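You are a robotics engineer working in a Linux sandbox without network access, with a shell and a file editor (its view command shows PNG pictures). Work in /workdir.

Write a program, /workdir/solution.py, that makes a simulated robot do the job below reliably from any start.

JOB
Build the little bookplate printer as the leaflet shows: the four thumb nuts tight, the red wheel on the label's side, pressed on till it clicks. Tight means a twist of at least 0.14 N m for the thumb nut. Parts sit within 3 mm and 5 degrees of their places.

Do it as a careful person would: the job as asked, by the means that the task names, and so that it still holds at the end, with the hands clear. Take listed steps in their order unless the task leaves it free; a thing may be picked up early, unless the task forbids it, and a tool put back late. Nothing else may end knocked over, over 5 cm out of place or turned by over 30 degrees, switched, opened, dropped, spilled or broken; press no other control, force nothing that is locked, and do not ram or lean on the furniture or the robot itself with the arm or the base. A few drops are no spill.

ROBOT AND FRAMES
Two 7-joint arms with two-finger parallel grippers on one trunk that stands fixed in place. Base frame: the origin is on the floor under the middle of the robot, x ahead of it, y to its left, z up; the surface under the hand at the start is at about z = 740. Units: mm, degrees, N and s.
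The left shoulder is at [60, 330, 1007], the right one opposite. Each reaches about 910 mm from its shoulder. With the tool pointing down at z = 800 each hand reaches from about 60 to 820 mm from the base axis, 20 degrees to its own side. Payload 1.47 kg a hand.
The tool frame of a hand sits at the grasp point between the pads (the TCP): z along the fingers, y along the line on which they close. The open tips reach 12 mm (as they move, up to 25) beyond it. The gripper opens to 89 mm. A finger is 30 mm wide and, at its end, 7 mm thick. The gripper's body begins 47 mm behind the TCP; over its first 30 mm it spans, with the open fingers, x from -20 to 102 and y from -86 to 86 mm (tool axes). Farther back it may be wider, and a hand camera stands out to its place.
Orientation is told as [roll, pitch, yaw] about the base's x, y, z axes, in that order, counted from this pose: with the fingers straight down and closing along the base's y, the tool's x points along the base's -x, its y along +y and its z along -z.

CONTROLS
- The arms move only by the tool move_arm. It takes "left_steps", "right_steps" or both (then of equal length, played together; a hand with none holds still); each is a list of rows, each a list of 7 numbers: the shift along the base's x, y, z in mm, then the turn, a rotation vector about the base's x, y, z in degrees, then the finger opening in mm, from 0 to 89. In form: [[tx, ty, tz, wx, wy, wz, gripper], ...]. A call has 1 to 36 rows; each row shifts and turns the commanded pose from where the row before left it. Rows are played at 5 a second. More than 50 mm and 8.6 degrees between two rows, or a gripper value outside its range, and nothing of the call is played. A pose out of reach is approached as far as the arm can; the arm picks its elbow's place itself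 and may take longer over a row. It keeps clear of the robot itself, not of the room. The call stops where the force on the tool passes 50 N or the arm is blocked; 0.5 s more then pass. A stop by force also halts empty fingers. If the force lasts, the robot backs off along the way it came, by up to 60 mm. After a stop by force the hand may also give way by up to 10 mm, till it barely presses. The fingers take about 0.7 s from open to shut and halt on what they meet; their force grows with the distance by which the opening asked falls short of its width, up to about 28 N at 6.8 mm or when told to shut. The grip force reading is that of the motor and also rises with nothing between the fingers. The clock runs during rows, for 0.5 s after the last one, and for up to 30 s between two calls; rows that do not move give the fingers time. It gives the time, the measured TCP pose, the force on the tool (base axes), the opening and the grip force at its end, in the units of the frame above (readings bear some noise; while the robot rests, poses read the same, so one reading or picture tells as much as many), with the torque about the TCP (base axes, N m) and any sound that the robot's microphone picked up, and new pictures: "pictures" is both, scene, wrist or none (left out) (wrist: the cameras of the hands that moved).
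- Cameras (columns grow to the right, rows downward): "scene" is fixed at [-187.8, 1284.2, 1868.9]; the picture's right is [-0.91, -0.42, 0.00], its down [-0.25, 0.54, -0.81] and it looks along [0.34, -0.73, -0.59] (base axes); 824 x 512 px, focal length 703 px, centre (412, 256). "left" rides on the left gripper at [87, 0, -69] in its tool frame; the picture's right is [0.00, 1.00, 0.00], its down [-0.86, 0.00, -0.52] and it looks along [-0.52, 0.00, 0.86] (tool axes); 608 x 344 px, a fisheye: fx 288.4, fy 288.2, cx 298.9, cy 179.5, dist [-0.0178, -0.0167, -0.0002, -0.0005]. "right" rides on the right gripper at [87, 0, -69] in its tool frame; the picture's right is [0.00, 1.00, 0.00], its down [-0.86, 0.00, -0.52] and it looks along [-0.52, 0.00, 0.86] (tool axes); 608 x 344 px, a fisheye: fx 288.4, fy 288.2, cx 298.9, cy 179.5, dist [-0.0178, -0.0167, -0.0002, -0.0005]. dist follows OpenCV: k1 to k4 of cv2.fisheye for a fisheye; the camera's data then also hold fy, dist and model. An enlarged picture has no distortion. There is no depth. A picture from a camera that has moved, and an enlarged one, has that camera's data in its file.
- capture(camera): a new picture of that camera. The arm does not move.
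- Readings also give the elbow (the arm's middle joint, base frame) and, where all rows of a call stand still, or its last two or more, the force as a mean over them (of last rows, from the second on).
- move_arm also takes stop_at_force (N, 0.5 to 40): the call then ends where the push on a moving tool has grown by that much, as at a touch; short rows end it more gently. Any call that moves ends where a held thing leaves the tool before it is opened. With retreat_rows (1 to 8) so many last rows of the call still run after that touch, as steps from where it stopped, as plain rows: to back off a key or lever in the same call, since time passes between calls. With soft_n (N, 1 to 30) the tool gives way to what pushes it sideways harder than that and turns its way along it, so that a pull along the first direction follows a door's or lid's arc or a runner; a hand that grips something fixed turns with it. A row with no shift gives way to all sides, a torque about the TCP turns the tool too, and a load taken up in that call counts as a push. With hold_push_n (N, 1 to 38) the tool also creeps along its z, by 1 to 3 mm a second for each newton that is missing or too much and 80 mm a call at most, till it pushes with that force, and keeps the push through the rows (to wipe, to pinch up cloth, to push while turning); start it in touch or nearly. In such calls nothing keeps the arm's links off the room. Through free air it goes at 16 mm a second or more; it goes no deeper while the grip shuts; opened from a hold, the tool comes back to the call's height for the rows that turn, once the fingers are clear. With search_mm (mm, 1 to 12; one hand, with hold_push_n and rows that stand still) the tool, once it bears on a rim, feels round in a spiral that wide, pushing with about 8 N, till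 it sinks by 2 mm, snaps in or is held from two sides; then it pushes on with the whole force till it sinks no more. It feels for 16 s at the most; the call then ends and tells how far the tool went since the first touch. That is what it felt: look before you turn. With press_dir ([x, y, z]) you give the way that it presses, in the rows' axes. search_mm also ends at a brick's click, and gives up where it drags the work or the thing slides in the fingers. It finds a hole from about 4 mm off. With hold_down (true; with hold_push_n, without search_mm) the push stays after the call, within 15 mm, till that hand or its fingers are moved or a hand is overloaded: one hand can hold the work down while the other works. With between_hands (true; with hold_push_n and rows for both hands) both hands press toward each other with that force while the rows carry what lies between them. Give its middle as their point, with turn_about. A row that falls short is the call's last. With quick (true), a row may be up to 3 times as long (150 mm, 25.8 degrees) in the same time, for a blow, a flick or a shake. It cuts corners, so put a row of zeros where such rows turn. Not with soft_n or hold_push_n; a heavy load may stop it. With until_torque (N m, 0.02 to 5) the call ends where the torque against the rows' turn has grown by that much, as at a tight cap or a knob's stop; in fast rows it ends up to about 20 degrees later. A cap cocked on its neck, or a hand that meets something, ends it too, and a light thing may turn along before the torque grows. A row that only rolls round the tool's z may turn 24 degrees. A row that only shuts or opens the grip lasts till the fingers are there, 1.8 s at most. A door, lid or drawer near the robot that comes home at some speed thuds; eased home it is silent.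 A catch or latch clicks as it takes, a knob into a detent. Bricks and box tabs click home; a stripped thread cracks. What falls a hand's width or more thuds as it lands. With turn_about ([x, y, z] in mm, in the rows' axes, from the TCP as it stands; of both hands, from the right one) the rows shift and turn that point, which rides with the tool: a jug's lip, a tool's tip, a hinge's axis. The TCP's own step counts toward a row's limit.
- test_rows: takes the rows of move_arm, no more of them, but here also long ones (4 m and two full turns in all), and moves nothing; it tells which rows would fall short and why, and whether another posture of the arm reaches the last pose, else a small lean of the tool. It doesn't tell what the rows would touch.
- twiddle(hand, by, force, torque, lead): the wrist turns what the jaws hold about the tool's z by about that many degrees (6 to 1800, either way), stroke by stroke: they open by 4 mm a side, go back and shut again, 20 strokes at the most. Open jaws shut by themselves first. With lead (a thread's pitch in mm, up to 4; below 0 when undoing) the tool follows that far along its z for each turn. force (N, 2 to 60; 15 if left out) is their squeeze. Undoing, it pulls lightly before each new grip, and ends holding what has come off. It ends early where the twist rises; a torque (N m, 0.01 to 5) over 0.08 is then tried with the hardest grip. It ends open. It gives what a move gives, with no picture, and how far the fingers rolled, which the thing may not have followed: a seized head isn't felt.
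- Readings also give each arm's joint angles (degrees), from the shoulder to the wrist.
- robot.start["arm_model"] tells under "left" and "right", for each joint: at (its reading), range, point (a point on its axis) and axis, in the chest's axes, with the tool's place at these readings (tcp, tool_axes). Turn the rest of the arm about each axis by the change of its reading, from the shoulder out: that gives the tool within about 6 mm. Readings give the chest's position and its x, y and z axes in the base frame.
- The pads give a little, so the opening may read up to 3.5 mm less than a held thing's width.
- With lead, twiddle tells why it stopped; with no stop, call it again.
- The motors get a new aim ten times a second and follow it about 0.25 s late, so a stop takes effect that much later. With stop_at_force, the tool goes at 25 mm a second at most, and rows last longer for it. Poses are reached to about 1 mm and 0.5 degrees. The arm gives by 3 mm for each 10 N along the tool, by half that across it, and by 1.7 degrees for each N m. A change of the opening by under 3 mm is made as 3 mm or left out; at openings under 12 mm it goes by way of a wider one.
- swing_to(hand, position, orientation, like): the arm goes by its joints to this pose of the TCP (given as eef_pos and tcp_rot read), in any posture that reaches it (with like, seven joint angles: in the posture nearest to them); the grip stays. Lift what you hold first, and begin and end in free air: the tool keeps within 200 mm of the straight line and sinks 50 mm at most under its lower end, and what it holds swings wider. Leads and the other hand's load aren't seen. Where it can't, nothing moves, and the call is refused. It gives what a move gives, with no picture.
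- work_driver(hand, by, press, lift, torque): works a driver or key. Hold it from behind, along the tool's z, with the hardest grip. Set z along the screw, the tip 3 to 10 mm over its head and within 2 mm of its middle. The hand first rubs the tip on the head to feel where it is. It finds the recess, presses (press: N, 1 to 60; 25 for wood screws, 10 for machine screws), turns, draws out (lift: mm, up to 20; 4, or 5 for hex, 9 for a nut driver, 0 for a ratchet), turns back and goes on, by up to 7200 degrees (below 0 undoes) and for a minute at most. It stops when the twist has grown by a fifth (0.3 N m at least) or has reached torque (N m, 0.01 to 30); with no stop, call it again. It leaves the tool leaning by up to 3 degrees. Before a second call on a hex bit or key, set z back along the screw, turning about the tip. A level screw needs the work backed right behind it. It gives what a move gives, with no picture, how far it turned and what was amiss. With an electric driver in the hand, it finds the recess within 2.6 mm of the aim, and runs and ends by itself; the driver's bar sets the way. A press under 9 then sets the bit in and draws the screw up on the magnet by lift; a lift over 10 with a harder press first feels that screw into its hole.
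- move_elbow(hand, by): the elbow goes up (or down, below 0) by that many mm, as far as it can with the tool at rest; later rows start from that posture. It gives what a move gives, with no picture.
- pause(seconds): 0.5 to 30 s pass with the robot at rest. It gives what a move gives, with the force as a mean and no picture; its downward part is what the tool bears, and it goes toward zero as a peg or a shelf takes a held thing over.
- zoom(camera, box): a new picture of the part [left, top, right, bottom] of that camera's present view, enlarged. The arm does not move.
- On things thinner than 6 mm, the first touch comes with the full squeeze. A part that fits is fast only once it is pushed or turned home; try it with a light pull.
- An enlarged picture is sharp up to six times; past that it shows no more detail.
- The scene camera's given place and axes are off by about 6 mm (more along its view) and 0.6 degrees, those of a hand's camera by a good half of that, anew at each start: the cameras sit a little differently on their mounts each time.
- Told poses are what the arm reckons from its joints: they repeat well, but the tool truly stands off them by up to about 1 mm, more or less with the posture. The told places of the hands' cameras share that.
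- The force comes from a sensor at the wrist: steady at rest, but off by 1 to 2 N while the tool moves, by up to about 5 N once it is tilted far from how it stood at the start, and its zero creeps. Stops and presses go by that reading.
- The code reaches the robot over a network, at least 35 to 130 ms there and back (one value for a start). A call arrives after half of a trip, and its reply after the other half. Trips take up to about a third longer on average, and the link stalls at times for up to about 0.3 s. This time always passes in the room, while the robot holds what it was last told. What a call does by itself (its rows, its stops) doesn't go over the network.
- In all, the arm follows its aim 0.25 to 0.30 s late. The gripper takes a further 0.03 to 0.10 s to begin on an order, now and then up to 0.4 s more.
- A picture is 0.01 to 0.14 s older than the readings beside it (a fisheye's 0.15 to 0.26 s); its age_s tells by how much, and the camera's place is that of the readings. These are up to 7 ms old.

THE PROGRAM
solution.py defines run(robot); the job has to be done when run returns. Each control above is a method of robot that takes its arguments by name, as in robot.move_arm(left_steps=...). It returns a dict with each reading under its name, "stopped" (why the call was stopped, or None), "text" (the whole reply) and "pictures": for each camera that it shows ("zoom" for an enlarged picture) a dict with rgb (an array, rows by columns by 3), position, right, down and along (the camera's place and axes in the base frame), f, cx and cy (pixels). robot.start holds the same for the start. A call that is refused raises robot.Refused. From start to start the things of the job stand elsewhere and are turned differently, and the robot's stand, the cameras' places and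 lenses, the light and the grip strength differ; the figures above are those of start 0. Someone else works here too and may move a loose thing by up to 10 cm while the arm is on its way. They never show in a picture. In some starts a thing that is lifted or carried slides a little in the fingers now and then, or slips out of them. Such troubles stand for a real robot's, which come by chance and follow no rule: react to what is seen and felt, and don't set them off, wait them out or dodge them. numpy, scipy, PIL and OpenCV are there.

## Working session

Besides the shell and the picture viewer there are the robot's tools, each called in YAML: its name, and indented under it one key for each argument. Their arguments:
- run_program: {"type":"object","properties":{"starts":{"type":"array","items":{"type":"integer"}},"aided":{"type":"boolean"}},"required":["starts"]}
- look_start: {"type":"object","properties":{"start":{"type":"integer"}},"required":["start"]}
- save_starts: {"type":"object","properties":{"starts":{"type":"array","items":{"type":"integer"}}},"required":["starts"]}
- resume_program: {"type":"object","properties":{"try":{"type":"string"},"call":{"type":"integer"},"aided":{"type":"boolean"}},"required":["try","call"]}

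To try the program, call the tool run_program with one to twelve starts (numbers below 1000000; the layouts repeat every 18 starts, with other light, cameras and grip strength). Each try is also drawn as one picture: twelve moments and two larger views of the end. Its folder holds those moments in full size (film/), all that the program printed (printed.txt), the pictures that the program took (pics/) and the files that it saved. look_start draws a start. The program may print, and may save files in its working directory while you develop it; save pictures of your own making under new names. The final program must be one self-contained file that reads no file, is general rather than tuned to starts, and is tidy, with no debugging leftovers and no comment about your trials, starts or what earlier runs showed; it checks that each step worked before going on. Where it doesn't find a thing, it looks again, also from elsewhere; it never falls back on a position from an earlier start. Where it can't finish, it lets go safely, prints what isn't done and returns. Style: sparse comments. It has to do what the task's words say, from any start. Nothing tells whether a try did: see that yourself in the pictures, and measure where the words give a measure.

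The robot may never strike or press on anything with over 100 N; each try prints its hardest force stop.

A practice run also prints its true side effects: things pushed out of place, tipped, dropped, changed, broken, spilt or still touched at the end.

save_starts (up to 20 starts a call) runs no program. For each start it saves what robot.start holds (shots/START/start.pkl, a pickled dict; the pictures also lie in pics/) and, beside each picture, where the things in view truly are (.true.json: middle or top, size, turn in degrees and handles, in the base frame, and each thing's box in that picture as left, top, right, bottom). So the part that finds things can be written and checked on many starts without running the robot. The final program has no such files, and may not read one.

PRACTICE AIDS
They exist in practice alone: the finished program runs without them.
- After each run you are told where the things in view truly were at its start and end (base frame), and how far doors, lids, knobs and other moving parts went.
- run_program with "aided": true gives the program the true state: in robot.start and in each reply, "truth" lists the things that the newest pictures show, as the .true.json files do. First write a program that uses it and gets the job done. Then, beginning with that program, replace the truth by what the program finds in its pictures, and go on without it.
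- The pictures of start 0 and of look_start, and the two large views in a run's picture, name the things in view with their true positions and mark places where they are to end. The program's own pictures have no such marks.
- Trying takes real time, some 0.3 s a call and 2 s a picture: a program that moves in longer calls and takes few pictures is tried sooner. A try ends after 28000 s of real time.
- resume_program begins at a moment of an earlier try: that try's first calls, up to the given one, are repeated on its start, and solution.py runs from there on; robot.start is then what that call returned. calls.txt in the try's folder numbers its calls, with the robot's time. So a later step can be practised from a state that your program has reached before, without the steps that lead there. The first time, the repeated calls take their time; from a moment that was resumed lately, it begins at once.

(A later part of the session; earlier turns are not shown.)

```bash
cd /workdir && cat src/g_job.py
```

```text
# ---------------------------------------------------------------- looking, moving and handling

class Workshop:
    """What is known of the bench, and the ways to look at it and to move things on it."""

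    def __init__(self, robot):
        self.robot, self.rng = robot, np.random.default_rng(1)
        self.arms = [Arm(robot, "left"), Arm(robot, "right")]
        self.bench = self.base = None
        self.failures = Trouble, robot.Refused
        self.loose, self.built, self.spacers, self.doubts, self.memo = [], [], [], [], {}

    def printer(self):
        parts = [("base", np.eye(4))] + self.built if self.base is not None else []
        return [box for kind, place in parts for box in SHAPES[kind].placed(self.base @ place)]

    def things(self, without=None):
        return self.printer() + [box for thing in self.loose if thing is not without for box in thing.boxes()]

    def room(self, without=None):
        """The boxes of all that a hand may meet."""
        return self.bench.solid + self.bench.behind + self.things(without)

    def load(self, arm, T=None):
        return arm.held.boxes((arm.T if T is None else T) @ arm.hold) if arm.held else []

    def travel(self, arm, goal, gap=None, settle=2):
        """Goes to a pose through free air, no higher than need be."""
        gap, room, best = arm.opening if gap is None else gap, self.room(), (math.inf, [])
        free = lambda T: clearances(arm.boxes(T, arm.gap if arm.held else max(gap, arm.gap)) + self.load(arm, T), room, 16)
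        needed, straight = np.minimum(free(arm.T), free(goal)) - 1, [arm.T] + arm.route([goal], 35)
        for pull in (0, 60, 130):
            poses, heights, failed = [], [], 0
            for k, T in enumerate(straight):
                inward = unit((arm.shoulder - T[:3, 3]) * [1, 1, 0])
                T = shifted(T, pull * math.sin(math.pi * k / (len(straight) - 1)) * inward)
                if arm.held and k < len(straight) - 1:
                    T[2, 3] = min(T[2, 3], arm.at[2])
                while T[2, 3] < 1160 and (free(T) < needed).any():
                    T[2, 3] += 10
                poses.append(T)
                heights.append(T[2, 3])
            raised = np.where(np.array(heights) > [T[2, 3] + 1 for T in straight], heights, 0) if not arm.held else heights
            heights = np.maximum(heights, np.maximum(np.r_[raised[1:], 0], np.r_[0, raised[:-1]]))
            heights = np.minimum(np.maximum.accumulate(heights), np.maximum.accumulate(heights[::-1])[::-1])
            for k, T in enumerate(poses):
                T[2, 3] = heights[k]
                failed += T[2, 3] >= 1160 or (k % 2 == 1 and arm.solve(T, 0.4) is None)
            cost = max(heights) - max(arm.at[2], goal[2, 3]) + 0.5 * pull + 100 * failed
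            best = min(best, (cost, poses), key=lambda option: option[0])
            if cost < 30:
                break
        log("travel", arm.name, goal[:3, 3], "cost %.0f" % best[0], "top %.0f" % max(T[2, 3] for T in best[1]))  #dev
        if arm.go(*best[1], goal, gap=gap, settle=settle) or arm.off(goal) > (5 if settle else 30):
            raise Trouble("the arm did not get there")

    def park(self, arm):
        home = hand_pose((330, 480 * arm.side, 1060), 90 * arm.side)
        if arm.off(home) > 20:
            try:
                self.travel(arm, home, settle=1)
            except Trouble:
                arm.shift(max(0, 1050 - arm.at[2]) * Z)
            if arm.off(home) > 20 or np.abs(arm.joints - arm.solve(home)).max() > 50:
                arm.swing(home)

    def use(self, arm):
        self.park(self.arms[1 - self.arms.index(arm)])

    def gaze(self, point, yaws, slant=33, distance=250):
        """Brings a hand's camera to look down at a point along one of the yaws; gives the arm, or None."""
        arms = sorted(self.arms, key=lambda arm: np.linalg.norm(point - arm.shoulder))
        for yaw, arm in itertools.product(yaws, arms):
            T = hand_pose((0, 0, 0), yaw, 31 - slant)
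            T[:3, 3] = point - T[:3, :3] @ (distance * arm.camera[:3, 2] + arm.camera[:3, 3])
            if 25 < arm.wound(T) < 335 and clearance(arm.boxes(T, 89), self.room()) > 15 and arm.solve(T) is not None:
                self.use(arm)
                self.travel(arm, T, 89)
                return arm
        return None

    def tiles(self, extra=False):
        """Pictures all along the mat, and on request some more all round the printer."""
        views = []
        for arm in sorted(self.arms, key=lambda arm: -arm.side * (arm.at[1] - 480 * arm.side), reverse=True):
            self.use(arm)
            for k, y in enumerate((-120, 0, 120, 240, 360)):
                point, T = apply(self.bench.mat, (0, y * arm.side, 0)), hand_pose((0, 0, 0), 90 * arm.side, 12)
                T[:3, 3] = point + (50 if (k + extra) % 2 else -50, 0, 340) - T[:3, :3] @ arm.camera[:3, 3]
                while arm.solve(T) is None and T[0, 3] > 250:
                    T[0, 3] -= 15
                self.travel(arm, T, 89)
                views.append(arm.view([point + (a, b * arm.side, 0) for a in (-190, 190) for b in (-40, 200)]))
        for yaw in (-15, 40, -50, 110, -110) if extra and self.base is not None else ():
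            arm = self.gaze(apply(self.base, (0, 0, 40)), (yaw, yaw + 20, yaw - 20), 45, 300)
            if arm:
                views.append(arm.view(corners(self.printer(), 60)))
        return views

    def survey(self, views=None, needed=None):
        """Finds the base and all parts that are not built in; looks again if one of the needed kinds is missing."""
        views = views or self.tiles()
        for again in (False, True):
            search = Search(views, self.bench, self.doubts, self.rng)
            self.find_base(search)
            for kind, place in self.built:
                search.add(kind, self.base @ place)
            self.loose, missing = [], set()
            for kind in COLOURS if self.base is not None else ():
                for _ in range(len(dict(STEPS).get(kind, [])) - [k for k, _ in self.built].count(kind)):
                    thing = search.find(kind) or (search.find(kind, on_top=True) if again and kind in needed else None)
                    if thing:
                        self.loose.append(thing)
                        search.add(kind, thing.T)
                    else:
                        missing.add(kind)
            needed = needed or list(COLOURS)
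            if again or (self.base is not None and not missing & set(needed)):
                break
            views = views + self.tiles(extra=True)
        if self.base is None:
            raise Trouble("the base was not found")

    def find_base(self, search):
        if self.base is not None:
            pairs, blockers = [(view, SHAPES["base"]) for view in search.views], self.printer()[len(SHAPES["base"].boxes):]
            T = fit(pairs, self.base, (8, 8, 3, 0.02, 0.02, 5), blockers=blockers)
            if support(pairs, T, blockers=blockers)[0] > 0.48:
                T[2, 3] = self.bench.top
                self.base = T if np.abs(T - self.base)[:3, 3].max() > 4 else self.base
                return search.add("base", self.base)
        found = search.find("base")
        if found:
            same = self.base is None or found.T[:3, 1] @ self.base[:3, 1] > 0
            self.base = found.T @ pose(R=turn(Z, 0 if same else 180))
        if self.base is not None:
            search.add("base", self.base)

    def look_at_base(self, arm, spread=4):
        shape = SHAPES["base"]
        view, blockers = arm.view(corners(shape.placed(self.base), 6)), self.things()[len(shape.boxes):] + self.load(arm)
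        T, share = track(view, shape, self.base, (spread, spread, 0, 0, 0, spread / 3), (10, 10, 0.3, 0.1, 0.1, 5), blockers)
        log("base", T[:3, 3], rotvec(T[:3, :3]), "%.2f" % share, "tops", support([(view, shape)], T, HOLE, blockers))  #dev
        if share < 0.5:
            raise Trouble("the base is not where it was")
        self.base = pose([*T[:2, 3], self.bench.top], turn(Z, heading(T[:3, 0])))
        return view

    def look_at(self, arm, thing):
        extent = corners(thing.boxes(), 14)
        view = arm.view(np.vstack([extent, corners([(pose(thing.T[:3, 3]), np.array([45, 45, 0]))])]))
        blockers, tops = self.things(thing), self.bench.tops(thing.kind, thing.T, self.base)
        spread = (4, 4, 0.5, 1, 1, 4) if thing.flat else (4, 4, 2, 4, 4, 4)
        T = track(view, thing.shape, thing.T, spread, (8, 8, 2, 4, 4, 8), blockers)[0]
        T, share, flat = settle([view], thing.kind, T, tops, blockers, (16, 12, 8, 5, 3, 2))
        log("look", thing.kind, T[:3, 3], (T - thing.T)[:3, 3], rotvec(T[:3, :3] @ thing.T[:3, :3].T), "%.2f" % share, flat)  #dev
        if share < 0.5:
            self.doubts.append((thing.kind, thing.T[:3, 3]))
            raise Trouble(f"the {thing.kind} is not where it was")
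        thing.lay(T, flat)

    def look_in_hand(self, arm):
        thing, T0 = arm.held, arm.T @ arm.hold
        view = arm.view(corners(thing.boxes(T0), 12))
        T, share = track(view, thing.shape, T0, (3, 0, 3, 0, 5, 0), (3, 0.3, 1.5, 0.7, 4, 0.7), axes=arm.T[:3, :3])
        hold = inv(arm.T) @ T
        log("in hand", thing.kind, (hold - arm.hold)[:3, 3], rotvec(hold[:3, :3] @ arm.hold[:3, :3].T), "%.2f" % share)  #dev
        if share < 0.45:
            raise Trouble(f"the {thing.kind} lies oddly in the fingers")
        arm.hold = hold

    def fits(self, arm, T, width, room, way):
        """The cost and the opening for working at a pose, or None; way(T) gives the other poses that the hand takes."""
        if T[2, 2] > -0.3 or not 24 < arm.wound(T) < 336:
            return None
        key = arm.name, np.rint(T * [20, 20, 20, 2]).astype(int).tobytes(), width, way
        if key not in self.memo:
            self.memo[key], poses = None, way(T)
            for spare in (14, 8, 5):
                gap = min(89.0, width + spare)
                clear = clearance(arm.boxes(T, gap), room, 8)
                for P in poses + [back(T, 20)]:
                    clear = min(clear, clearance(arm.boxes(P, gap), room, 8)) if clear > 0.8 else clear
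                if clear > 0.8:
                    q = arm.solve(T)
                    if q is not None and all(arm.solve(P, 0.7) is not None for P in (poses[0], poses[-1])):
                        strain = 0.1 * angle(T[:3, 2], -Z) + abs(q[6]) / 100 + max(0, abs(q[6]) - 130) / 6 + max(0, 70 - q[3]) / 8
                        self.memo[key] = 6 / clear + 0.3 * (14 - spare) + strain, gap
                    break
        return self.memo[key]

    def taking(self, arm, thing, grasp, room):
        return self.fits(arm, thing.T @ grasp.G, grasp.width, room, clear_of_rods if self.on_printer(thing.T) else upward)

    def plan(self, thing, goals, way, room):
        """The cheapest way to take a thing to one of the goals, or None."""
        best = None
        for grasp, arm in itertools.product(GRASPS[thing.kind], self.arms) if thing.flat or thing.kind != "nut" else ():
            bound = best.cost - grasp.cost if best else math.inf
            usable = [goal for goal in goals if goal[2, :3] @ grasp.G[:3, 2] < -0.5] if bound > 1.5 else []
            taking = usable and self.taking(arm, thing, grasp, room)
            for goal in usable if taking and taking[0] < bound else ():
                putting = self.fits(arm, goal @ grasp.G, grasp.width, room, way)
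                if putting and (not best or grasp.cost + taking[0] + putting[0] < best.cost):
                    best = Plan(grasp.cost + taking[0] + putting[0], thing, arm, grasp, goal, taking[1], putting[1])
        return best

    def on_printer(self, T):
        return (np.abs(apply(inv(self.base), T[:3, 3]))[:2] < [125, 85]).all()

    def reach(self, arm, T, gap):
        """Brings the open fingers from close by to a grasp."""
        arm.go(back(T, 24), gap=gap, settle=1)
        if arm.go(T, pace=5, stop_at_force=8) and arm.off(T) > 2.5:
            raise Trouble("the fingers met something")

    def seize(self, plan):
        """Shuts the fingers on the thing. False if a close look shows that the plan does not suit it."""
        _, thing, arm, grasp, _, gap, _ = plan
        self.use(arm)
        self.travel(arm, back(thing.T @ grasp.G, 70), gap)
        before, flat, self.memo = thing.T[:3, :3], thing.flat, {}
        self.look_at(arm, thing)
        taking = self.taking(arm, thing, grasp, self.room(thing))
        if not taking or np.abs(rotvec(thing.T[:3, :3] @ before.T)).max() > 10 or (flat and not thing.flat):
            return False
        self.reach(arm, thing.T @ grasp.G, taking[1])
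        arm.grip(grasp.width - 9)
        if abs(arm.gap - grasp.width + 1) > 4:
            arm.grip(taking[1])
            raise Trouble(f"the fingers missed the {thing.kind}")
        arm.hold = inv(grasp.G)
        arm.hold[[0, 2], 3] = (inv(arm.T) @ thing.T)[[0, 2], 3]
        arm.held, arm.width = thing, grasp.width
        self.loose.remove(thing)
        return True

    def withdraw(self, arm):
        """Lifts what the hand holds clear of its place."""
        room, T, out = self.room(), arm.T @ arm.hold, -arm.T[:3, 2]
        rise = self.bench.top + ROD_TOP + 12 - corners(self.load(arm))[:, 2].min() if self.on_printer(T) else 28
        moves = [max(rise, 15) * Z, 45 * out, 45 * unit(out * [1, 1, 0]) + 3 * Z]
        before = np.minimum(clearances(self.load(arm), room), 0)
        rubs = [min((clearances(arm.held.boxes(shifted(T, k * d)), room) - before).min() for k in (0.15, 0.3, 0.5, 0.75, 1)) for d in moves]
        move = moves[0] if rubs[0] > -1 or (arm.held.kind in BARS and T[2, 2] ** 2 > 0.9) else moves[int(np.argmax(rubs))]
        if arm.shift(move, pace=15, stop_at_force=22):
            raise Trouble(f"the {arm.held.kind} is stuck")

    def let_go(self, arm, gap, distance=45):
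        arm.held = None
        arm.grip(gap)
        arm.shift(-distance * arm.T[:3, 2], pace=20, settle=2)

    def spots(self, thing, keep_free=()):
        """Some roomy places on the mat near a thing."""
        others = self.things(thing) + self.bench.behind + self.spacers + list(keep_free)
        grid = apply(self.bench.mat, list(itertools.product(range(-90, 91, 20), range(-380, 381, 20), [0])))
        space = clearances(others, [(pose(p + 20 * Z), np.array([1, 1, 20.0])) for p in grid], 90)
        stretch = np.min([np.linalg.norm((grid - arm.shoulder)[:, :2], axis=1) for arm in self.arms], 0)
        merit = space - 0.06 * np.linalg.norm(grid - thing.T[:3, 3], axis=1) - 0.15 * np.abs(stretch - 470)
        spots = []
        for p in grid[np.argsort(-merit)]:
            if len(spots) < 5 and all(np.linalg.norm(p - q) > 70 for q in spots):
                spots.append(p)
        return spots

    def move_aside(self, thing, tilts, keep_free=(), then=None):
        """Lays a thing down at a roomy place, where then(thing, room) gives a plan. False if there is no way."""
        room, spots, self.memo = self.room(thing), self.spots(thing, keep_free), {}
        others, plans, onward = room[len(self.bench.solid):] + self.spacers + list(keep_free), [], {}

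        def price(T):
            laid = Thing(thing.kind, T)
            key = np.rint(10 * laid.T).astype(int).tobytes()
            if key not in onward:
                plan = clearance(laid.boxes(), others) > 10 and (then(laid, room) if then else Plan(0, *[None] * 6))
                onward[key] = 0.5 * plan.cost if plan else None
            return onward[key]

        for (grasp, released, resting), arm in itertools.product(carrying_grasps(thing, room, tilts), self.arms):
            taking, known = self.taking(arm, thing, grasp, room), len(plans)
            for spot in spots if taking else ():
                for P in (pose(spot, turn(Z, yaw)) for yaw in range(0, 360, 30)):
                    putting = price(P @ resting) is not None and self.fits(arm, P @ released @ grasp.G, grasp.width, room, upward)
                    if putting:
                        cost = grasp.cost + taking[0] + putting[0] + price(P @ resting)
                        plans.append((Plan(cost, thing, arm, grasp, P @ released, taking[1], putting[1]), P @ resting))
                if len(plans) > known:
                    break
            if len({plan.grasp for plan, _ in plans}) >= 6:
                break
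        if not plans:
            return False
        plan, resting = min(plans, key=lambda option: option[0].cost)
        log("aside", thing.kind, thing.T[:3, 3], thing.T[2, :3], "->", plan.goal[:3, 3], plan.goal[2, :3], resting[2, :3], "%.1f %.1f" % (plan.cost, plan.grasp.cost), plan.arm.name, plan.grasp.width, "pitch %.0f %.0f" % tuple(angle((T @ plan.grasp.G)[:3, 2], -Z) for T in (thing.T, plan.goal)))  #dev
        if self.seize(plan):
            self.withdraw(plan.arm)
            self.lay_down(plan.arm, plan.goal, plan.last_gap)
            self.loose.append(Thing(thing.kind, resting))
        return True

    def lay_down(self, arm, goal, gap):
        self.travel(arm, shifted(goal, 25 * Z) @ inv(arm.hold))
        self.look_in_hand(arm)
        arm.go(shifted(goal, 10 * Z) @ inv(arm.hold), settle=1)
        arm.shift(-13 * Z, pace=2, stop_at_force=3)
        self.let_go(arm, gap)

    def make_safe(self, arm):
        """Puts down whatever is between the fingers, and takes the hand away."""
        with contextlib.suppress(*self.failures):
            if arm.held:
                if self.on_printer(arm.T):
                    self.withdraw(arm)
                tool = pose(self.spots(Thing(arm.held.kind, arm.T))[0], arm.T[:3, :3])
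                tool[2, 3] += self.bench.top + 25 - corners(self.load(arm, tool) + arm.boxes(tool))[:, 2].min()
                self.travel(arm, tool)
                arm.shift(-45 * Z, pace=4, stop_at_force=4)
        high = self.bench.top + ROD_TOP + 45
        with contextlib.suppress(*self.failures):
            if arm.held or arm.at[2] < high:
                self.let_go(arm, min(89.0, arm.gap + 9) if arm.held else max(arm.opening, arm.gap), 30)
                arm.shift(max(0, high - arm.at[2]) * Z, pace=20)
```

```bash
cd /workdir && cat src/h_build.py
```

```text
# ---------------------------------------------------------------- the leaflet's steps

STEPS = [("bearing", [pose((0, y, 25)) for y in (43, -43)]),
         ("short roller", [pose((0, 0, 35.7), turn(Z, -90))]),
         ("block", [pose((0, y, 59)) for y in (43, -43)]),
         ("plate", [pose((0, 0, 56))]),
         ("felt", [pose((0, 0, 62.5))]),
         ("long roller", [pose((0, 0, 81.5), turn(Z, -90))]),
         ("cap", [pose((0, y, 90)) for y in (43, -43)]),
         ("nut", [pose((x, y, 106.5)) for x, y in (RODS[0], RODS[3], RODS[1], RODS[2])]),
         ("wheel", [pose((0, -83, 81.5), turn(X, 90))])]
# How far above its place a part is let go, because the hand has no room further down.
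LET_GO = {"bearing": 17.0, "cap": 11.0, "plate": 4.0, "felt": 4.0}
TIGHT, PITCH = 0.25, 1.5
# How far from its shoulder a hand can stand upright over a rod, and how far the base may be drawn.
REACH, DRAW = 697.0, 45.0


def turns(kind):
    """The turns of a part that leave it as it was."""
    if kind in ROUND:
        return [turn(Z, a) for a in range(0, 360, 15)]
    if kind.endswith("roller"):
        return [turn(Z, b) @ turn(X, a) for b in ((0, 180) if kind == "short roller" else (0,)) for a in range(-40, 41, 10)]
    return [turn(Z, b) @ turn(X, a) for a in ((0, 180) if kind in EITHER_WAY else (0,)) for b in (0, 180)]


def in_place(kind, D):
    """Whether a part that is off its place by D sits there; a nut or the wheel only has to be started."""
    if kind in ROUND:
        return np.linalg.norm(D[:2, 3]) < 4 and -5 < D[2, 3] < 13 and angle(D[:3, 2], Z) < 12
    square = max(abs(D[0, 0]) if kind == "short roller" else D[0, 0], 0) if kind.endswith("roller") else max(
        np.trace(D[:3, :3] @ R) for R in turns(kind)) / 2 - 0.5
    return np.linalg.norm(D[:3, 3]) < (2.2 if kind in ("plate", "felt") else 3.5) and square > math.cos(math.radians(4))


def stroke(T):
    """The poses that the hand takes while it screws a nut down."""
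    return [shifted(T, 30 * Z)] + [pose(T[:3, 3], turn(Z, -a) @ T[:3, :3]) for a in range(20, 141, 20)]


class Job(Workshop):
    def begin(self):
        views = []
        for arm in self.arms:
            arm.go(hand_pose((400, 250 * arm.side, 1090), 0), gap=89, settle=1)
            arm.calibrate()
            views.append(arm.view([(x, 250 * arm.side + y, TABLE) for x in (270, 780) for y in (-300, 300)]))
        self.bench = Bench(find_mat(views)[0], views)
        for _ in range(3):
            tiles, rough = views + self.tiles(), self.bench.mat
            mat, share = find_mat(tiles)
            self.bench = Bench(mat, tiles)
            if share > 0.4 and np.abs(mat - rough).max() < 60:
                break
        else:
            raise Trouble("the mat was not found")
        self.survey(tiles)
        for thing in self.loose:
            if thing.kind in SPACERS and thing.T[2, 3] > self.bench.top + RESTS[thing.kind][0][1] + 1:
                self.spacers += thing.boxes(shifted(thing.T, -8 * Z))

    def find_label(self):
        """Turns the base's frame so that the label faces its -y."""
        near = self.base @ pose(R=turn(Z, 0 if self.base[0, 1] > 0 else 180))
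        for offsets in ((0, 20, -20, 40, -40), (35, 50), (-35, -50)):
            arm = self.gaze(apply(near, (0, -45, 7)), [heading(near[:3, 1]) + a for a in offsets], 45, 290)
            if arm:
                self.base = near
                view, redness = self.look_at_base(arm), []
                for xs in (np.arange(-40, 41, 2), np.r_[-96:-54:2, 56:98:2]):
                    points = apply(self.base, [(x, -58, z) for x in xs for z in (5.5, 7, 8.5)])
                    points = points[~hidden(points, view.eye, self.things()[1:] + view.blockers, 1) & view.inside(view.project(points))]
                    colours = view.sample(view.smooth, view.project(points)) if len(points) > 20 else np.full((1, 3), np.nan)
                    redness.append(np.median(np.log(colours[:, 0] / colours[:, 1])))
                log("label", redness)  #dev
                if np.isfinite(redness).all():
                    self.base = self.base @ pose(R=turn(Z, 0 if redness[0] - redness[1] > 0.17 else 180))
                    return
        raise Trouble("the label's side could not be told")

    def lack(self, base):
        """By how much the worst rod is out of reach, or the room at the wheel's side is too tight."""
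        stretch = max(min(np.linalg.norm((apply(base, (x, y, 0)) - arm.shoulder)[:2]) for arm in self.arms) for x, y in RODS)
        room = clearance([(base @ pose((0, -110, 80)), np.array([30, 20, 5]))], self.bench.behind, 60)
        return max(stretch - REACH, 22 - room)

    def choose_stand(self):
        """Where the base has to stand for the hands to work on it, or None if it may stay."""
        if self.lack(self.base) < 0:
            return None
        square = heading(self.bench.mat[:3, 1]) + (0 if self.base[:3, 0] @ self.bench.mat[:3, 1] > 0 else 180)
        shifts = [np.array([a, b, 0]) for a in range(-60, 1, 3) for b in range(-60, 61, 6) if math.hypot(a, b) <= DRAW]
        cost = lambda T: (max(self.lack(T), -22) + 0.1 * np.abs(T - self.base)[:2, 3].sum()
                          - 5 * clearance(SHAPES["base"].placed(T)[:1], self.spacers, 21))
        return min((pose(self.base[:3, 3] + d, turn(Z, square)) for d in shifts), key=cost)

    def draw_to(self, stand):
        """Walks the empty base to a stand by its two supports."""
        swept = [(T, half + 10) for T, half in SHAPES["base"].placed(stand)[:1]]
        for _ in range(6):
            blocking = [thing for thing in self.loose if thing.kind not in SPACERS and clearance(thing.boxes(), swept) < 0]
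            if blocking:
                self.move_aside(blocking[0], (0, 90, 180), swept)
        for _ in range(7):
            wanted = apply(inv(self.base) @ stand, [(-68, 0, 0), (68, 0, 0)])[:, :2] - [(-68, 0), (68, 0)]
            log("draw", wanted.ravel())  #dev
            if np.abs(wanted).max() < 3.5:
                break
            pulls = np.linalg.solve([[1, 0.4], [0.4, 1]], wanted[:, 1])
            end = int(np.abs(pulls).argmax())
            self.pull_support(end, wanted[end, 0], float(np.clip(pulls[end], -30, 30)))

    def pull_support(self, end, along, across):
        sign, self.memo = 2 * end - 1, {}
        pivot = pose((-160 * sign, 0, 0))
        swung = pivot @ pose(R=turn(Z, sign * math.degrees(across / 228))) @ inv(pivot)
        options = [(grasp.cost + taking[0], arm, grasp, taking[1]) for grasp in SUPPORTS[end] for arm in self.arms
                   for taking in [self.fits(arm, self.base @ grasp.G, 68, self.room(), upward)] if taking]
        if not options:
            raise Trouble("the base is out of reach")
        _, arm, grasp, gap = min(options, key=lambda option: option[0])
        self.use(arm)
        self.travel(arm, back(self.base @ grasp.G, 70), gap)
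        self.look_at_base(arm)
        self.reach(arm, self.base @ grasp.G, gap)
        arm.grip(55)
        for move, way in ((swung, across * Y), (pose(along * X), along * X)):
            if np.linalg.norm(way) > 2:
                slack = 3 * unit(self.base[:3, :3] @ way)
                arm.go(shifted(self.base @ move @ inv(self.base) @ arm.T, slack), pace=4, stop_at_force=38)
                arm.shift(-slack)
                self.base = self.base @ move
        self.let_go(arm, gap, 80)
        self.look_at_base(arm, 6)

    def fetch(self, kind, place):
        """Gets a part into a hand in a grasp that suits its place, moving or turning it on the mat first if need be."""
        lift, way = LET_GO.get(kind, 0.0) * Z, self.way(kind)
        for _ in range(8):
            goals = [shifted(self.base @ place @ pose(R=R), lift) for R in turns(kind)]
            onward, plans = lambda thing, room: self.plan(thing, goals, way, room), []
            parts = [thing for thing in self.loose if thing.kind == kind]
            parts = [thing for thing in parts if self.on_printer(thing.T)] or parts
            for thing in parts:
                self.memo = {}
                plans += filter(None, [onward(thing, self.room(thing))])
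            plan = min(plans, key=lambda plan: plan.cost, default=None)
            log("plan", kind, plan and ("%.1f" % plan.cost, plan.thing.T[:3, 3], plan.arm.name, plan.grasp.G[:3, 3], plan.grasp.G[:3, 2], plan[5:], round(split_yaw((plan.goal @ plan.grasp.G)[:3, :3])[0])))  #dev
            if plan and self.seize(plan):
                self.withdraw(plan.arm)
                return plan.arm, inv(self.base) @ shifted(plan.goal, -lift), plan.last_gap
            if not plan and not self.rearrange(parts, onward):
                break
        raise Trouble(f"no {kind} could be taken up")

    def rearrange(self, parts, onward):
        """One move that brings one of the parts nearer to being put in. False if there is none."""
        moves = [(thing, (0, 90) if thing.kind == "wheel" else (0,), onward) for thing in parts]
        moves += [(thing, (90,), None) for thing in parts if thing.T[2, 2] < -0.5]
        moves += [(thing, (0, 90, 180), None) for thing in parts if np.linalg.norm(self.spots(thing)[0] - thing.T[:3, 3]) > 45]
        moves += [(other, (0, 90, 180), None) for thing in parts for other in self.loose
                  if other is not thing and clearance(thing.boxes(), other.boxes()) < 25]
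        return any(self.move_aside(thing, tilts, then=then) for thing, tilts, then in moves)

    def way(self, kind):
        if kind == "wheel":
            return lambda T: [back(T, 50)] + [shifted(T, d * self.base[:3, 1]) for d in (3, -13, -26)]
        return stroke if kind == "nut" else clear_of_rods

    def install(self, kind, place):
        arm, place, gap = self.fetch(kind, place)
        out = place[:3, 2] if kind == "wheel" else Z
        hover = 26 if kind == "wheel" else ROD_TOP + 12 - corners(SHAPES[kind].placed(place))[:, 2].min()
        tool = lambda distance: self.base @ shifted(place, distance * out) @ inv(arm.hold)
        self.travel(arm, tool(hover))
        for _ in range(3):
            self.look_at_base(arm)
            self.look_in_hand(arm)
            if clearance(arm.boxes(tool(LET_GO.get(kind, 0) + 2)), self.room()) < -2 or arm.solve(tool(0), 0.5) is None:
                raise Trouble(f"the {kind} has slid too far in the fingers")
            arm.go(tool(hover - 5), settle=1)
            if {"nut": self.screw, "wheel": self.press_on}.get(kind, self.lower)(arm, tool):
                break
            arm.shift(np.linalg.norm(tool(hover)[:3, 3] - arm.at) * self.base[:3, :3] @ out, pace=10, stop_at_force=22, settle=2)
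        else:
            raise Trouble(f"the {kind} does not go in")
        self.let_go(arm, gap, max(40, self.bench.top + ROD_TOP + 55 - arm.at[2]))
        if kind not in ROUND:
            self.check(arm, kind, place)

    def resume(self, thing, place):
        """Drives home a nut that is on its rod, or the wheel that is on its stub."""
        self.memo = {}
        plan = self.plan(thing, [thing.T], self.way(thing.kind), self.room(thing))
        if not plan or not self.seize(plan):
            raise Trouble(f"the {thing.kind} cannot be taken where it is")
        arm, left = plan.arm, (inv(self.base @ place) @ thing.T)[2, 3]
        T = arm.T
        tool = lambda distance: shifted(T, (distance - left) * (self.base @ place)[:3, 2])
        done = self.screw(arm, tool) if thing.kind == "nut" else self.press_on(arm, tool) or left < 1.5
        if not done:
            raise Trouble(f"the {thing.kind} does not go home")
        self.let_go(arm, plan.last_gap)

    def lower(self, arm, tool):
        """Lowers a part to where it is let go; a bar that bears on the rods feels for them."""
        kind = arm.held.kind
        goal = tool(LET_GO.get(kind, -1.0))
        stopped = arm.go(goal, pace=5, stop_at_force=7)
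        for _ in range(3):
            high = arm.at[2] - goal[2, 3]
            log("lower", kind, stopped, "%.1f" % high)  #dev
            if high < 3.5 or kind not in BARS:
                break
            arm.press(6, search_mm=2)
            if arm.at[2] - goal[2, 3] > 1:
                stopped = arm.shift((goal[2, 3] - arm.at[2]) * Z, pace=5, stop_at_force=7)
        return arm.at[2] - goal[2, 3] < 3.5

    def screw(self, arm, tool):
        arm.go(tool(-1), pace=4, stop_at_force=4)
        log("nut touch", (arm.T - tool(0))[:3, 3])  #dev
        if arm.at[2] - tool(0)[2, 3] > 11.5:
            arm.press(4, search_mm=2)
        if arm.at[2] - tool(0)[2, 3] > 11.5:
            return False
        arm.held = None
        self.tighten(arm, tool(0)[2, 3])
        return True

    def tighten(self, arm, level):
        for _ in range(7):
            reply = arm.read(self.robot.twiddle(hand=arm.name, by=1080, force=15, torque=TIGHT, lead=PITCH))
            arm.opening = arm.gap
            log("twiddled", "%.1f" % (arm.at[2] - level))  #dev
            if reply["stopped"]:
                break
        if "twist" not in (reply["stopped"] or "") or arm.at[2] - level > 3:
            raise Trouble("a nut did not come tight")

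    def press_on(self, arm, tool):
        inward = self.base[:3, 1]
        left = lambda: (tool(0)[:3, 3] - arm.at) @ inward
        arm.go(tool(0), pace=4, stop_at_force=6)
        log("wheel touch", left(), (arm.T - tool(0))[:3, 3])  #dev
        if left() > 8:
            arm.press(8, inward, search_mm=3)
        for force in (14, 19, 22, 25):
            if left() > 8:
                return False
            arm.press(force, inward, 6)
            log("wheel push", force, left(), (arm.T - tool(0))[:3, 3])  #dev
            if "snap" in arm.reply["text"] or "click" in arm.reply["text"]:
                arm.shift(-3 * inward)
                return True
        return False

    def check(self, arm, kind, place):
        """Makes sure by a picture that a part is in its place."""
        self.look_at_base(arm)
        expected, shape = self.base @ place, SHAPES[kind]
        view = arm.view(corners(shape.placed(expected), 15))
        T, share = track(view, shape, expected, (3, 3, 0, 0, 0, 1.5), (5, 5, 0.1, 0.05, 0.05, 4), self.printer())
        error = (inv(self.base) @ T - place)[:3, 3]
        log("check", kind, error, rotvec(T[:3, :3] @ expected[:3, :3].T), "%.2f" % share)  #dev
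        if share < 0.45 or not in_place(kind, inv(expected) @ T):
            raise Trouble(f"the {kind} is not in its place")

    def build(self):
        self.begin()
        self.insist(self.find_label, "base")
        stand = self.choose_stand()
        if stand is not None:
            self.insist(lambda: self.draw_to(stand), "base")
        for kind, places in STEPS:
            for _ in places:
                log("=====", kind)  #dev
                self.built.append((kind, self.insist(lambda: self.step(kind, places), kind)))
                save_state(self, kind.replace(" ", "_") + str([k for k, _ in self.built].count(kind)))  #dev

    def step(self, kind, places):
        """Puts in one more part of a kind and gives its place."""
        free = [P for P in places if all(np.linalg.norm((P - B)[:3, 3]) > 1 for k, B in self.built if k == kind)]
        for thing, place in itertools.product(self.loose, free):
            if thing.kind == kind and in_place(kind, inv(self.base @ place) @ thing.T):
                log("found in place", kind, (inv(self.base @ place) @ thing.T)[:3, 3])  #dev
                self.resume(thing, place) if kind in ROUND else self.loose.remove(thing)
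                return place
        self.install(kind, free[0])
        return free[0]

    def insist(self, action, kind, tries=8):
        """Does an action; after trouble the hands are freed and the bench is looked over again."""
        for attempt in range(tries):
            try:
                if attempt:
                    self.survey(needed=[kind])
                return action()
            except self.failures as trouble:
                print("Trouble:", trouble)
                log("TROUBLE", trouble)  #dev
                for arm in self.arms:
                    self.make_safe(arm)
        raise Trouble(f"gave up on the {kind}")


def run(robot):
    job = Job(robot)
    try:
        job.build()
        print("The printer is built.")
    except job.failures as trouble:
        done = [kind for kind, _ in job.built]
        print("Stopped:", trouble, "- not done:", ", ".join(kind for kind, places in STEPS if done.count(kind) < len(places)))
    for arm in job.arms if job.bench else ():
        job.park(arm)
```

```bash
cd /workdir && cat src/b_vision.py && cat tmp/lg.sh tmp/ed.py dev_log.py dev_tools.py mk.sh
```

```text
# ---------------------------------------------------------------- edge models and their fitting

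TONES = np.array([[1 / 3, 1.2, 0], [1 / 3, -1.2, 0.7], [1 / 3, 0, -0.7]], np.float32)
SLANTS = 12


class Shape:
    """Sampled edges (point, tangent, two face normals, tag), round sides, and the boxes that it fills."""

    def __init__(self):
        self.rows = np.zeros((0, 13))
        self.sides = []
        self.boxes = []

    def add(self, p, t, n1, n2, tag=0):
        cols = [np.broadcast_to(np.asarray(v, float), p.shape) for v in (p, t, n1, n2)]
        self.rows = np.vstack([self.rows, np.hstack(cols + [np.full((len(p), 1), tag)])])

    def line(self, a, b, n1, n2, step=2.0, tag=0):
        a, b = np.asarray(a, float), np.asarray(b, float)
        n = max(2, int(np.linalg.norm(b - a) / step))
        self.add(a + np.outer((np.arange(n) + 0.5) / n, b - a), unit(b - a), n1, n2, tag)

    def ring(self, centre, radius, face, n=24, solid=False, arc=(0, 360), u=None, tag=0):
        face = np.asarray(face, float)
        u = unit(np.cross(face, X if abs(face[0]) < 0.9 else Y)) if u is None else u
        a = np.radians(arc[0] + (arc[1] - arc[0]) * (np.arange(n) + 0.5) / n)
        out = np.outer(np.cos(a), u) + np.outer(np.sin(a), np.cross(face, u))
        self.add(centre + radius * out, np.cross(face, out), face, out if solid else face, tag)

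    def side(self, a, b, radius, step=2.0, tag=0):
        self.sides.append((np.asarray(a, float), np.asarray(b, float), radius, step, tag))

    def block(self, centre, size, step=2.0, margin=1.0, bevel=0.0, keep=lambda p: np.ones(len(p), bool)):
        centre, half = np.asarray(centre, float), np.asarray(size, float) / 2
        first = len(self.rows)
        for k in range(3):
            along, u, v = np.roll(np.eye(3), -k, 0)
            for su, sv in itertools.product((-1, 1), repeat=2):
                mid, reach = centre + (su * u + sv * v) * (half - bevel), along * (half - margin)
                self.line(mid - reach, mid + reach, su * u, sv * v, step)
        new = self.rows[first:]
        self.rows = np.vstack([self.rows[:first], new[keep(new[:, :3])]])
        self.boxes.append((pose(centre), half))

    def seen_from(self, eye):
        """Points, tangents and tags of the edges that face the eye."""
        look = unit(eye - self.rows[:, :3])
        facing = np.maximum((look * self.rows[:, 6:9]).sum(1), (look * self.rows[:, 9:12]).sum(1))
        rows = [self.rows[facing > 0.1][:, [0, 1, 2, 3, 4, 5, 12]]]
        for a, b, radius, step, tag in self.sides:
            axis, n = unit(b - a), max(2, int(np.linalg.norm(b - a) / step))
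            out = eye - a - axis * ((eye - a) @ axis)
            c = radius / max(np.linalg.norm(out), 1e-6)
            if c < 0.8:
                for s in (-1, 1):
                    p = a + radius * (c * unit(out) + s * math.sqrt(1 - c * c) * np.cross(axis, unit(out)))
                    p = p + np.outer((np.arange(n) + 0.5) / n, b - a)
                    rows.append(np.hstack([p, np.tile(np.append(axis, tag), (n, 1))]))
        rows = np.vstack(rows)
        return rows[:, :3], rows[:, 3:6], rows[:, 6]

    def placed(self, T):
        return [(T @ B, half) for B, half in self.boxes]


def corners(boxes, grow=0.0):
    signs = np.array(list(itertools.product((-1, 1), repeat=3)))
    return np.vstack([apply(B, signs * (half + grow)) for B, half in boxes])


def within(points, boxes, grow=0.0):
    out = np.zeros(len(points), bool)
    for B, half in boxes:
        out |= (np.abs(apply(inv(B), points)) < half + grow).all(1)
    return out


def hidden(points, eye, boxes, grow=0.0):
    """Which points lie behind one of the boxes."""
    out = np.zeros(len(points), bool)
    for B, half in boxes:
        p, e = (points - B[:3, 3]) @ B[:3, :3], (eye - B[:3, 3]) @ B[:3, :3]
        d = e - p
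        d[np.abs(d) < 1e-9] = 1e-9
        t0, t1 = (-half - grow - p) / d, (half + grow - p) / d
        enter, leave = np.minimum(t0, t1).max(1), np.maximum(t0, t1).min(1)
        out |= (enter < leave) & (leave > 0) & (enter < 1)
    return out


class View:
    """An enlarged picture with its camera's pose and the boxes that stand in its way."""

    def __init__(self, picture, camera, blockers=()):
        self.rgb = np.ascontiguousarray(picture["rgb"])
        self.f, self.mid = picture["f"], np.array([picture["cx"], picture["cy"]]) - 0.5
        self.R, self.eye = camera[:3, :3], camera[:3, 3]
        self.blockers = list(blockers)
        self.smooth = cv2.GaussianBlur(self.rgb.astype(np.float32), (0, 0), 0.7) + 10

    def project(self, points):
        c = (points - self.eye) @ self.R
        return self.f * c[..., :2] / np.maximum(c[..., 2:], 1.0) + self.mid

    def rays(self, uv):
        q = (np.asarray(uv, float) - self.mid) / self.f
        return np.concatenate([q, np.ones(q.shape[:-1] + (1,))], -1) @ self.R.T

    def on_plane(self, uv, z):
        d = self.rays(uv)
        return self.eye + d * ((z - self.eye[2]) / np.minimum(d[..., 2:], -1e-3))

    def inside(self, uv, margin=3):
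        h, w = self.rgb.shape[:2]
        return (uv >= margin).all(-1) & (uv[..., 0] < w - margin) & (uv[..., 1] < h - margin)

    def sample(self, image, uv):
        flat = uv.reshape(len(uv), -1, 2).astype(np.float32)
        out = cv2.remap(image, flat[..., 0], flat[..., 1], cv2.INTER_LINEAR, borderMode=cv2.BORDER_REPLICATE)
        return out.reshape(uv.shape[:-1] + image.shape[2:])

    def cover(self, boxes, grow=0.0):
        """The pixels that these boxes take up."""
        mask = np.zeros(self.rgb.shape[:2], np.uint8)
        for box in boxes:
            uv = np.clip(self.project(corners([box], grow)), -2e4, 2e4)
            if ((corners([box]) - self.eye) @ self.R[:, 2]).max() > 1:
                cv2.fillConvexPoly(mask, cv2.convexHull(np.rint(uv).astype(np.int32)), 1)
        return mask > 0

    def distances(self):
        """For each slant of an edge, how many quarter pixels the nearest such edge is away."""
        tones = np.log(self.smooth) @ TONES
        gx, gy = cv2.Sobel(tones, -1, 1, 0), cv2.Sobel(tones, -1, 0, 1)
        strongest = (gx * gx + gy * gy).argmax(2)[..., None]
        gx, gy = (np.take_along_axis(g, strongest, 2)[..., 0] for g in (gx, gy))
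        edge = cv2.Canny((125 * gx).astype(np.int16), (125 * gy).astype(np.int16), 22, 36, L2gradient=True) > 0
        slant = np.arctan2(gx, -gy) * SLANTS / np.pi
        near = [edge & (np.abs((slant - k + SLANTS / 2) % SLANTS - SLANTS / 2) < 1.3) for k in range(SLANTS)]
        return np.array([np.minimum(4 * cv2.distanceTransform(np.uint8(~m), cv2.DIST_L2, 3), 255) for m in near], np.uint8)

    def edges(self, shape, T, blockers=()):
        """Visible edge points in the room, their pixels, normals in the picture and tags."""
        p, t, tags = shape.seen_from(apply(inv(T), self.eye))
        p, t = apply(T, p), t @ T[:3, :3].T
        uv = self.project(p)
        ok = self.inside(uv) & ~hidden(p, self.eye, self.blockers, 0.5)
        ok &= ~hidden(p, self.eye, shape.placed(T) + list(blockers), -0.8)
        p, t, uv = p[ok], t[ok], uv[ok]
        along = unit(self.project(p + 0.1 * t) - uv)
        return p, uv, along[:, ::-1] * [-1, 1], tags[ok]

    def search(self, uv, normal, reach):
        """Offset along the normal and strength of the best edge near each pixel."""
        steps = np.arange(-math.ceil(reach) - 2, math.ceil(reach) + 3.0)
        along = normal[:, ::-1] * [-1, 1]
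        grid = uv[:, None] + steps[:, None] * normal[:, None]
        profile = sum(self.sample(self.smooth, grid + k * along[:, None]) for k in (-2, -1, 0, 1, 2))
        profile = (profile / profile.mean(1, keepdims=True)) @ TONES
        slope = np.linalg.norm(profile[:, 2:] - profile[:, :-2], axis=2) / 2
        a, b, c = slope[:, :-2], slope[:, 1:-1], slope[:, 2:]
        at = steps[2:-2]
        merit = np.sqrt(np.minimum(b, 0.25)) * np.exp(-0.5 * (at / reach) ** 2) * ((b >= a) & (b > c))
        k, i = merit.argmax(1), np.arange(len(uv))
        a, b, c = a[i, k], b[i, k], c[i, k]
        offset = at[k] + np.clip(0.5 * (c - a) / np.maximum(2 * b - a - c, 1e-6), -0.5, 0.5)
        return offset, np.where(merit[i, k] > 0, b, 0.0)


def trust(strength):
    return np.clip((strength - 0.012) / 0.03, 0, 1)


def fit(pairs, T0, sigma, reaches=(8, 5, 3, 2, 2), blockers=(), start=None, axes=np.eye(3)):
    """Fits a pose to the edges in (view, shape) pairs. sigma: how far it may shift along and turn about the axes."""
    T = (T0 if start is None else start).copy()
    Q = np.kron(np.eye(2), T0[:3, :3].T @ axes)
    prior = Q @ np.diag(1 / np.asarray(sigma, float) ** 2) @ Q.T
    for reach in reaches:
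        J, r, w = [], [], []
        for view, shape in pairs:
            p, uv, normal, _ = view.edges(shape, T, blockers)
            if len(p):
                offset, strength = view.search(uv, normal, reach)
                pull = np.stack([((view.project(p + 0.01 * a) - uv) * normal).sum(1) * 100 for a in T[:3, :3].T], 1)
                J.append(np.hstack([pull, np.radians(np.cross(apply(inv(T), p), pull))]))
                r.append(offset)
                w.append(trust(strength))
        if not J:
            break
        J, r, w = np.vstack(J), np.concatenate(r), np.concatenate(w)
        D = inv(T0) @ T
        gone, step = np.append(D[:3, 3], rotvec(D[:3, :3])), np.zeros(6)
        for scale in (reach, 0.5 * reach, 0.35 * reach, 0.35 * reach):
            k = 0.3 * w / (1 + ((r - J @ step) / scale) ** 2) ** 2
            step = np.linalg.solve(J.T @ (k[:, None] * J) + prior, J.T @ (k * r) - prior @ gone)
        T = T @ pose(step[:3], turn(step[3:], 1))
    return T


def support(pairs, T, tag=None, blockers=(), tolerance=1.5):
    """The share of the visible model edges that the pictures show, and how many samples were in view."""
    hits = [np.zeros(0)]
    for view, shape in pairs:
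        _, uv, normal, tags = view.edges(shape, T, blockers)
        if tag is not None:
            uv, normal = uv[tags == tag], normal[tags == tag]
        if len(uv):
            offset, strength = view.search(uv, normal, tolerance + 1)
            hits.append(trust(strength) * (np.abs(offset) < tolerance))
    hits = np.concatenate(hits)
    return (float(hits.mean()) if len(hits) else 0.0), len(hits)
#!/bin/bash
# lg.sh run [pattern]: the log without raw readings
grep -vE '^ +[0-9.]+ [lr] \[|^  view|settle|^travel|^mat|^behind' /workdir/runs/$1/log.txt | cut -c1-${W:-170}
def sub(path, a, b, count=1):
    path='/workdir/src/'+path; s=open(path).read(); assert a in s, (path,a); open(path,'w').write(s.replace(a,b,count))
def between(path, a, b, new):
    path='/workdir/src/'+path; s=open(path).read(); i=s.index(a); j=s.index(b,i) if b else len(s); open(path,'w').write(s[:i]+new+s[j:])


# ---- development logging
import pickle as _pickle, os as _os
np.set_printoptions(precision=2, suppress=True, linewidth=170)
_LOG = open("log.txt", "w", buffering=1)
_N = [0]
def log(*a):
    print(*a, file=_LOG)
def truth_of(robot, name):
    tr = robot.start["truth"]; things = tr["things"] if isinstance(tr, dict) else tr
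    return [t for t in things if t["name"] == name]
_view = Arm.view
def _logged_view(self, points):
    z = self.zoom(points); _N[0] += 1
    v = View(z, self.T @ self.camera, self.boxes(camera=False)); v.number = _N[0]
    _os.makedirs("v", exist_ok=True)
    cv2.imwrite("v/%03d.png" % _N[0], z["rgb"][:, :, ::-1])
    _pickle.dump(dict(f=z["f"], cx=z["cx"], cy=z["cy"], T=self.T, camera=self.camera, gap=self.gap, hand=self.name), open("v/%03d.pkl" % _N[0], "wb"))
    log("  view", _N[0], self.name, self.at, round(self.gap, 1))
    return v
Arm.view = _logged_view
_read = Arm.read
def _logged_read(self, reply):
    r = _read(self, reply)
    extra = [l for l in reply["text"].split("\n") if not l.startswith(("left", "right", "chest", "clock"))]
    y, t = split_yaw(self.T[:3, :3])
    log("   ", reply["clock"], self.name[0], self.at, "yaw %.1f" % y, t[:2], "F", self.force, "M", self.moment, "gap", self.gap, "q", self.joints.round().astype(int), " | ".join(extra)[:260])
    return r
Arm.read = _logged_read
def save_state(job, tag):
    d = {k: v for k, v in job.__dict__.items() if k not in ("robot", "memo", "arms", "loose", "bench", "failures")}
    d["arms"] = [{k: v for k, v in a.__dict__.items() if k not in ("robot", "reply", "held")} for a in job.arms]
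    d["loose"] = [(t.kind, t.T, t.flat) for t in job.loose]
    d["bench"] = job.bench.__dict__
    _pickle.dump(d, open("state_%s.pkl" % tag, "wb"))
    log("STATE", tag, "clock", max(a.reply["clock"] for a in job.arms))
def load_state(robot, path, offline=False):
    d = _pickle.load(open(path, "rb"))
    job = Job.__new__(Job); job.__dict__.update(d); job.robot, job.memo, job.arms, job.failures = robot, {}, [], (Trouble, robot.Refused)
    for x in d["arms"]:
        a = Arm.__new__(Arm); a.__dict__.update(x); a.robot, a.held = robot, None; job.arms.append(a)
    job.bench = Bench.__new__(Bench); job.bench.__dict__.update(d["bench"])
    job.loose = [Thing(*t) for t in d["loose"]]
    if not offline:
        r = robot.pause(seconds=0.5)
        for a in job.arms: a.read(r)
    return job
import pickle, glob, json, sys, os
def load_src(*names):
    g = {}
    for f in sorted(glob.glob('/workdir/src/*.py')):
        if not names or os.path.basename(f)[0] in names:
            exec(compile(open(f).read(), f, 'exec'), g)
    return g
import numpy as np, cv2
from scipy.spatial.transform import Rotation as Rot
def load_shot(path):
    z, st, hand = pickle.load(open(path,'rb'))
    T = np.eye(4); T[:3,:3] = Rot.from_euler('xyz', st[hand+'_tcp_rot'], degrees=True).as_matrix()@np.diag([-1,1,-1.]); T[:3,3]=st[hand+'_eef_pos']
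    C = np.eye(4); C[:3,:3] = Rot.from_matrix(np.stack([z['right'],z['down'],z['along']],1)).as_matrix(); C[:3,3]=z['position']
    return z, T, C, st[hand+'_finger_gap']
def draw(view, items, gamma=0.7, scale=1):
    im = np.clip(255*(view.rgb[:,:,::-1]/255.)**gamma,0,255).astype(np.uint8).copy()
    if scale!=1: im=cv2.resize(im,None,fx=scale,fy=scale,interpolation=cv2.INTER_CUBIC)
    for shape,T in items:
        p,uv,n,tags = view.edges(shape,T)
        if not len(p): continue
        o,s = view.search(uv,n,2.5)
        for q,oo,ss in zip(uv,o,s):
            q=(q+0.5)*scale-0.5
            cv2.circle(im,(int(q[0]*16),int(q[1]*16)),14,(0,255,0) if abs(oo)<1.5 and ss>0.027 else (0,0,255),-1,cv2.LINE_AA,4)
    return im
def load_view(G, run, n):
    d = pickle.load(open(f'/workdir/runs/{run}/v/{n:03d}.pkl','rb'))
    d['rgb'] = cv2.imread(f'/workdir/runs/{run}/v/{n:03d}.png')[:,:,::-1]
    v = G['View'](d, d['T']@d['camera'], [(d['T']@B,h) for B,h in G['gripper_boxes'](d['gap'],False)])
    v.T = d['T']; v.gap = d['gap']
    return v
#!/bin/bash
# mk.sh : final build;  mk.sh dev : build with logging;  mk.sh file... : build with logging and extra files
cd /workdir
if [ -z "$1" ]; then cat src/*.py | grep -v '#dev$' > solution.py
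elif [ "$1" = dev ]; then cat src/*.py dev_log.py > solution.py
else cat src/*.py dev_log.py "$@" > solution.py; fi
python3 -m py_compile solution.py && wc -l solution.py
```

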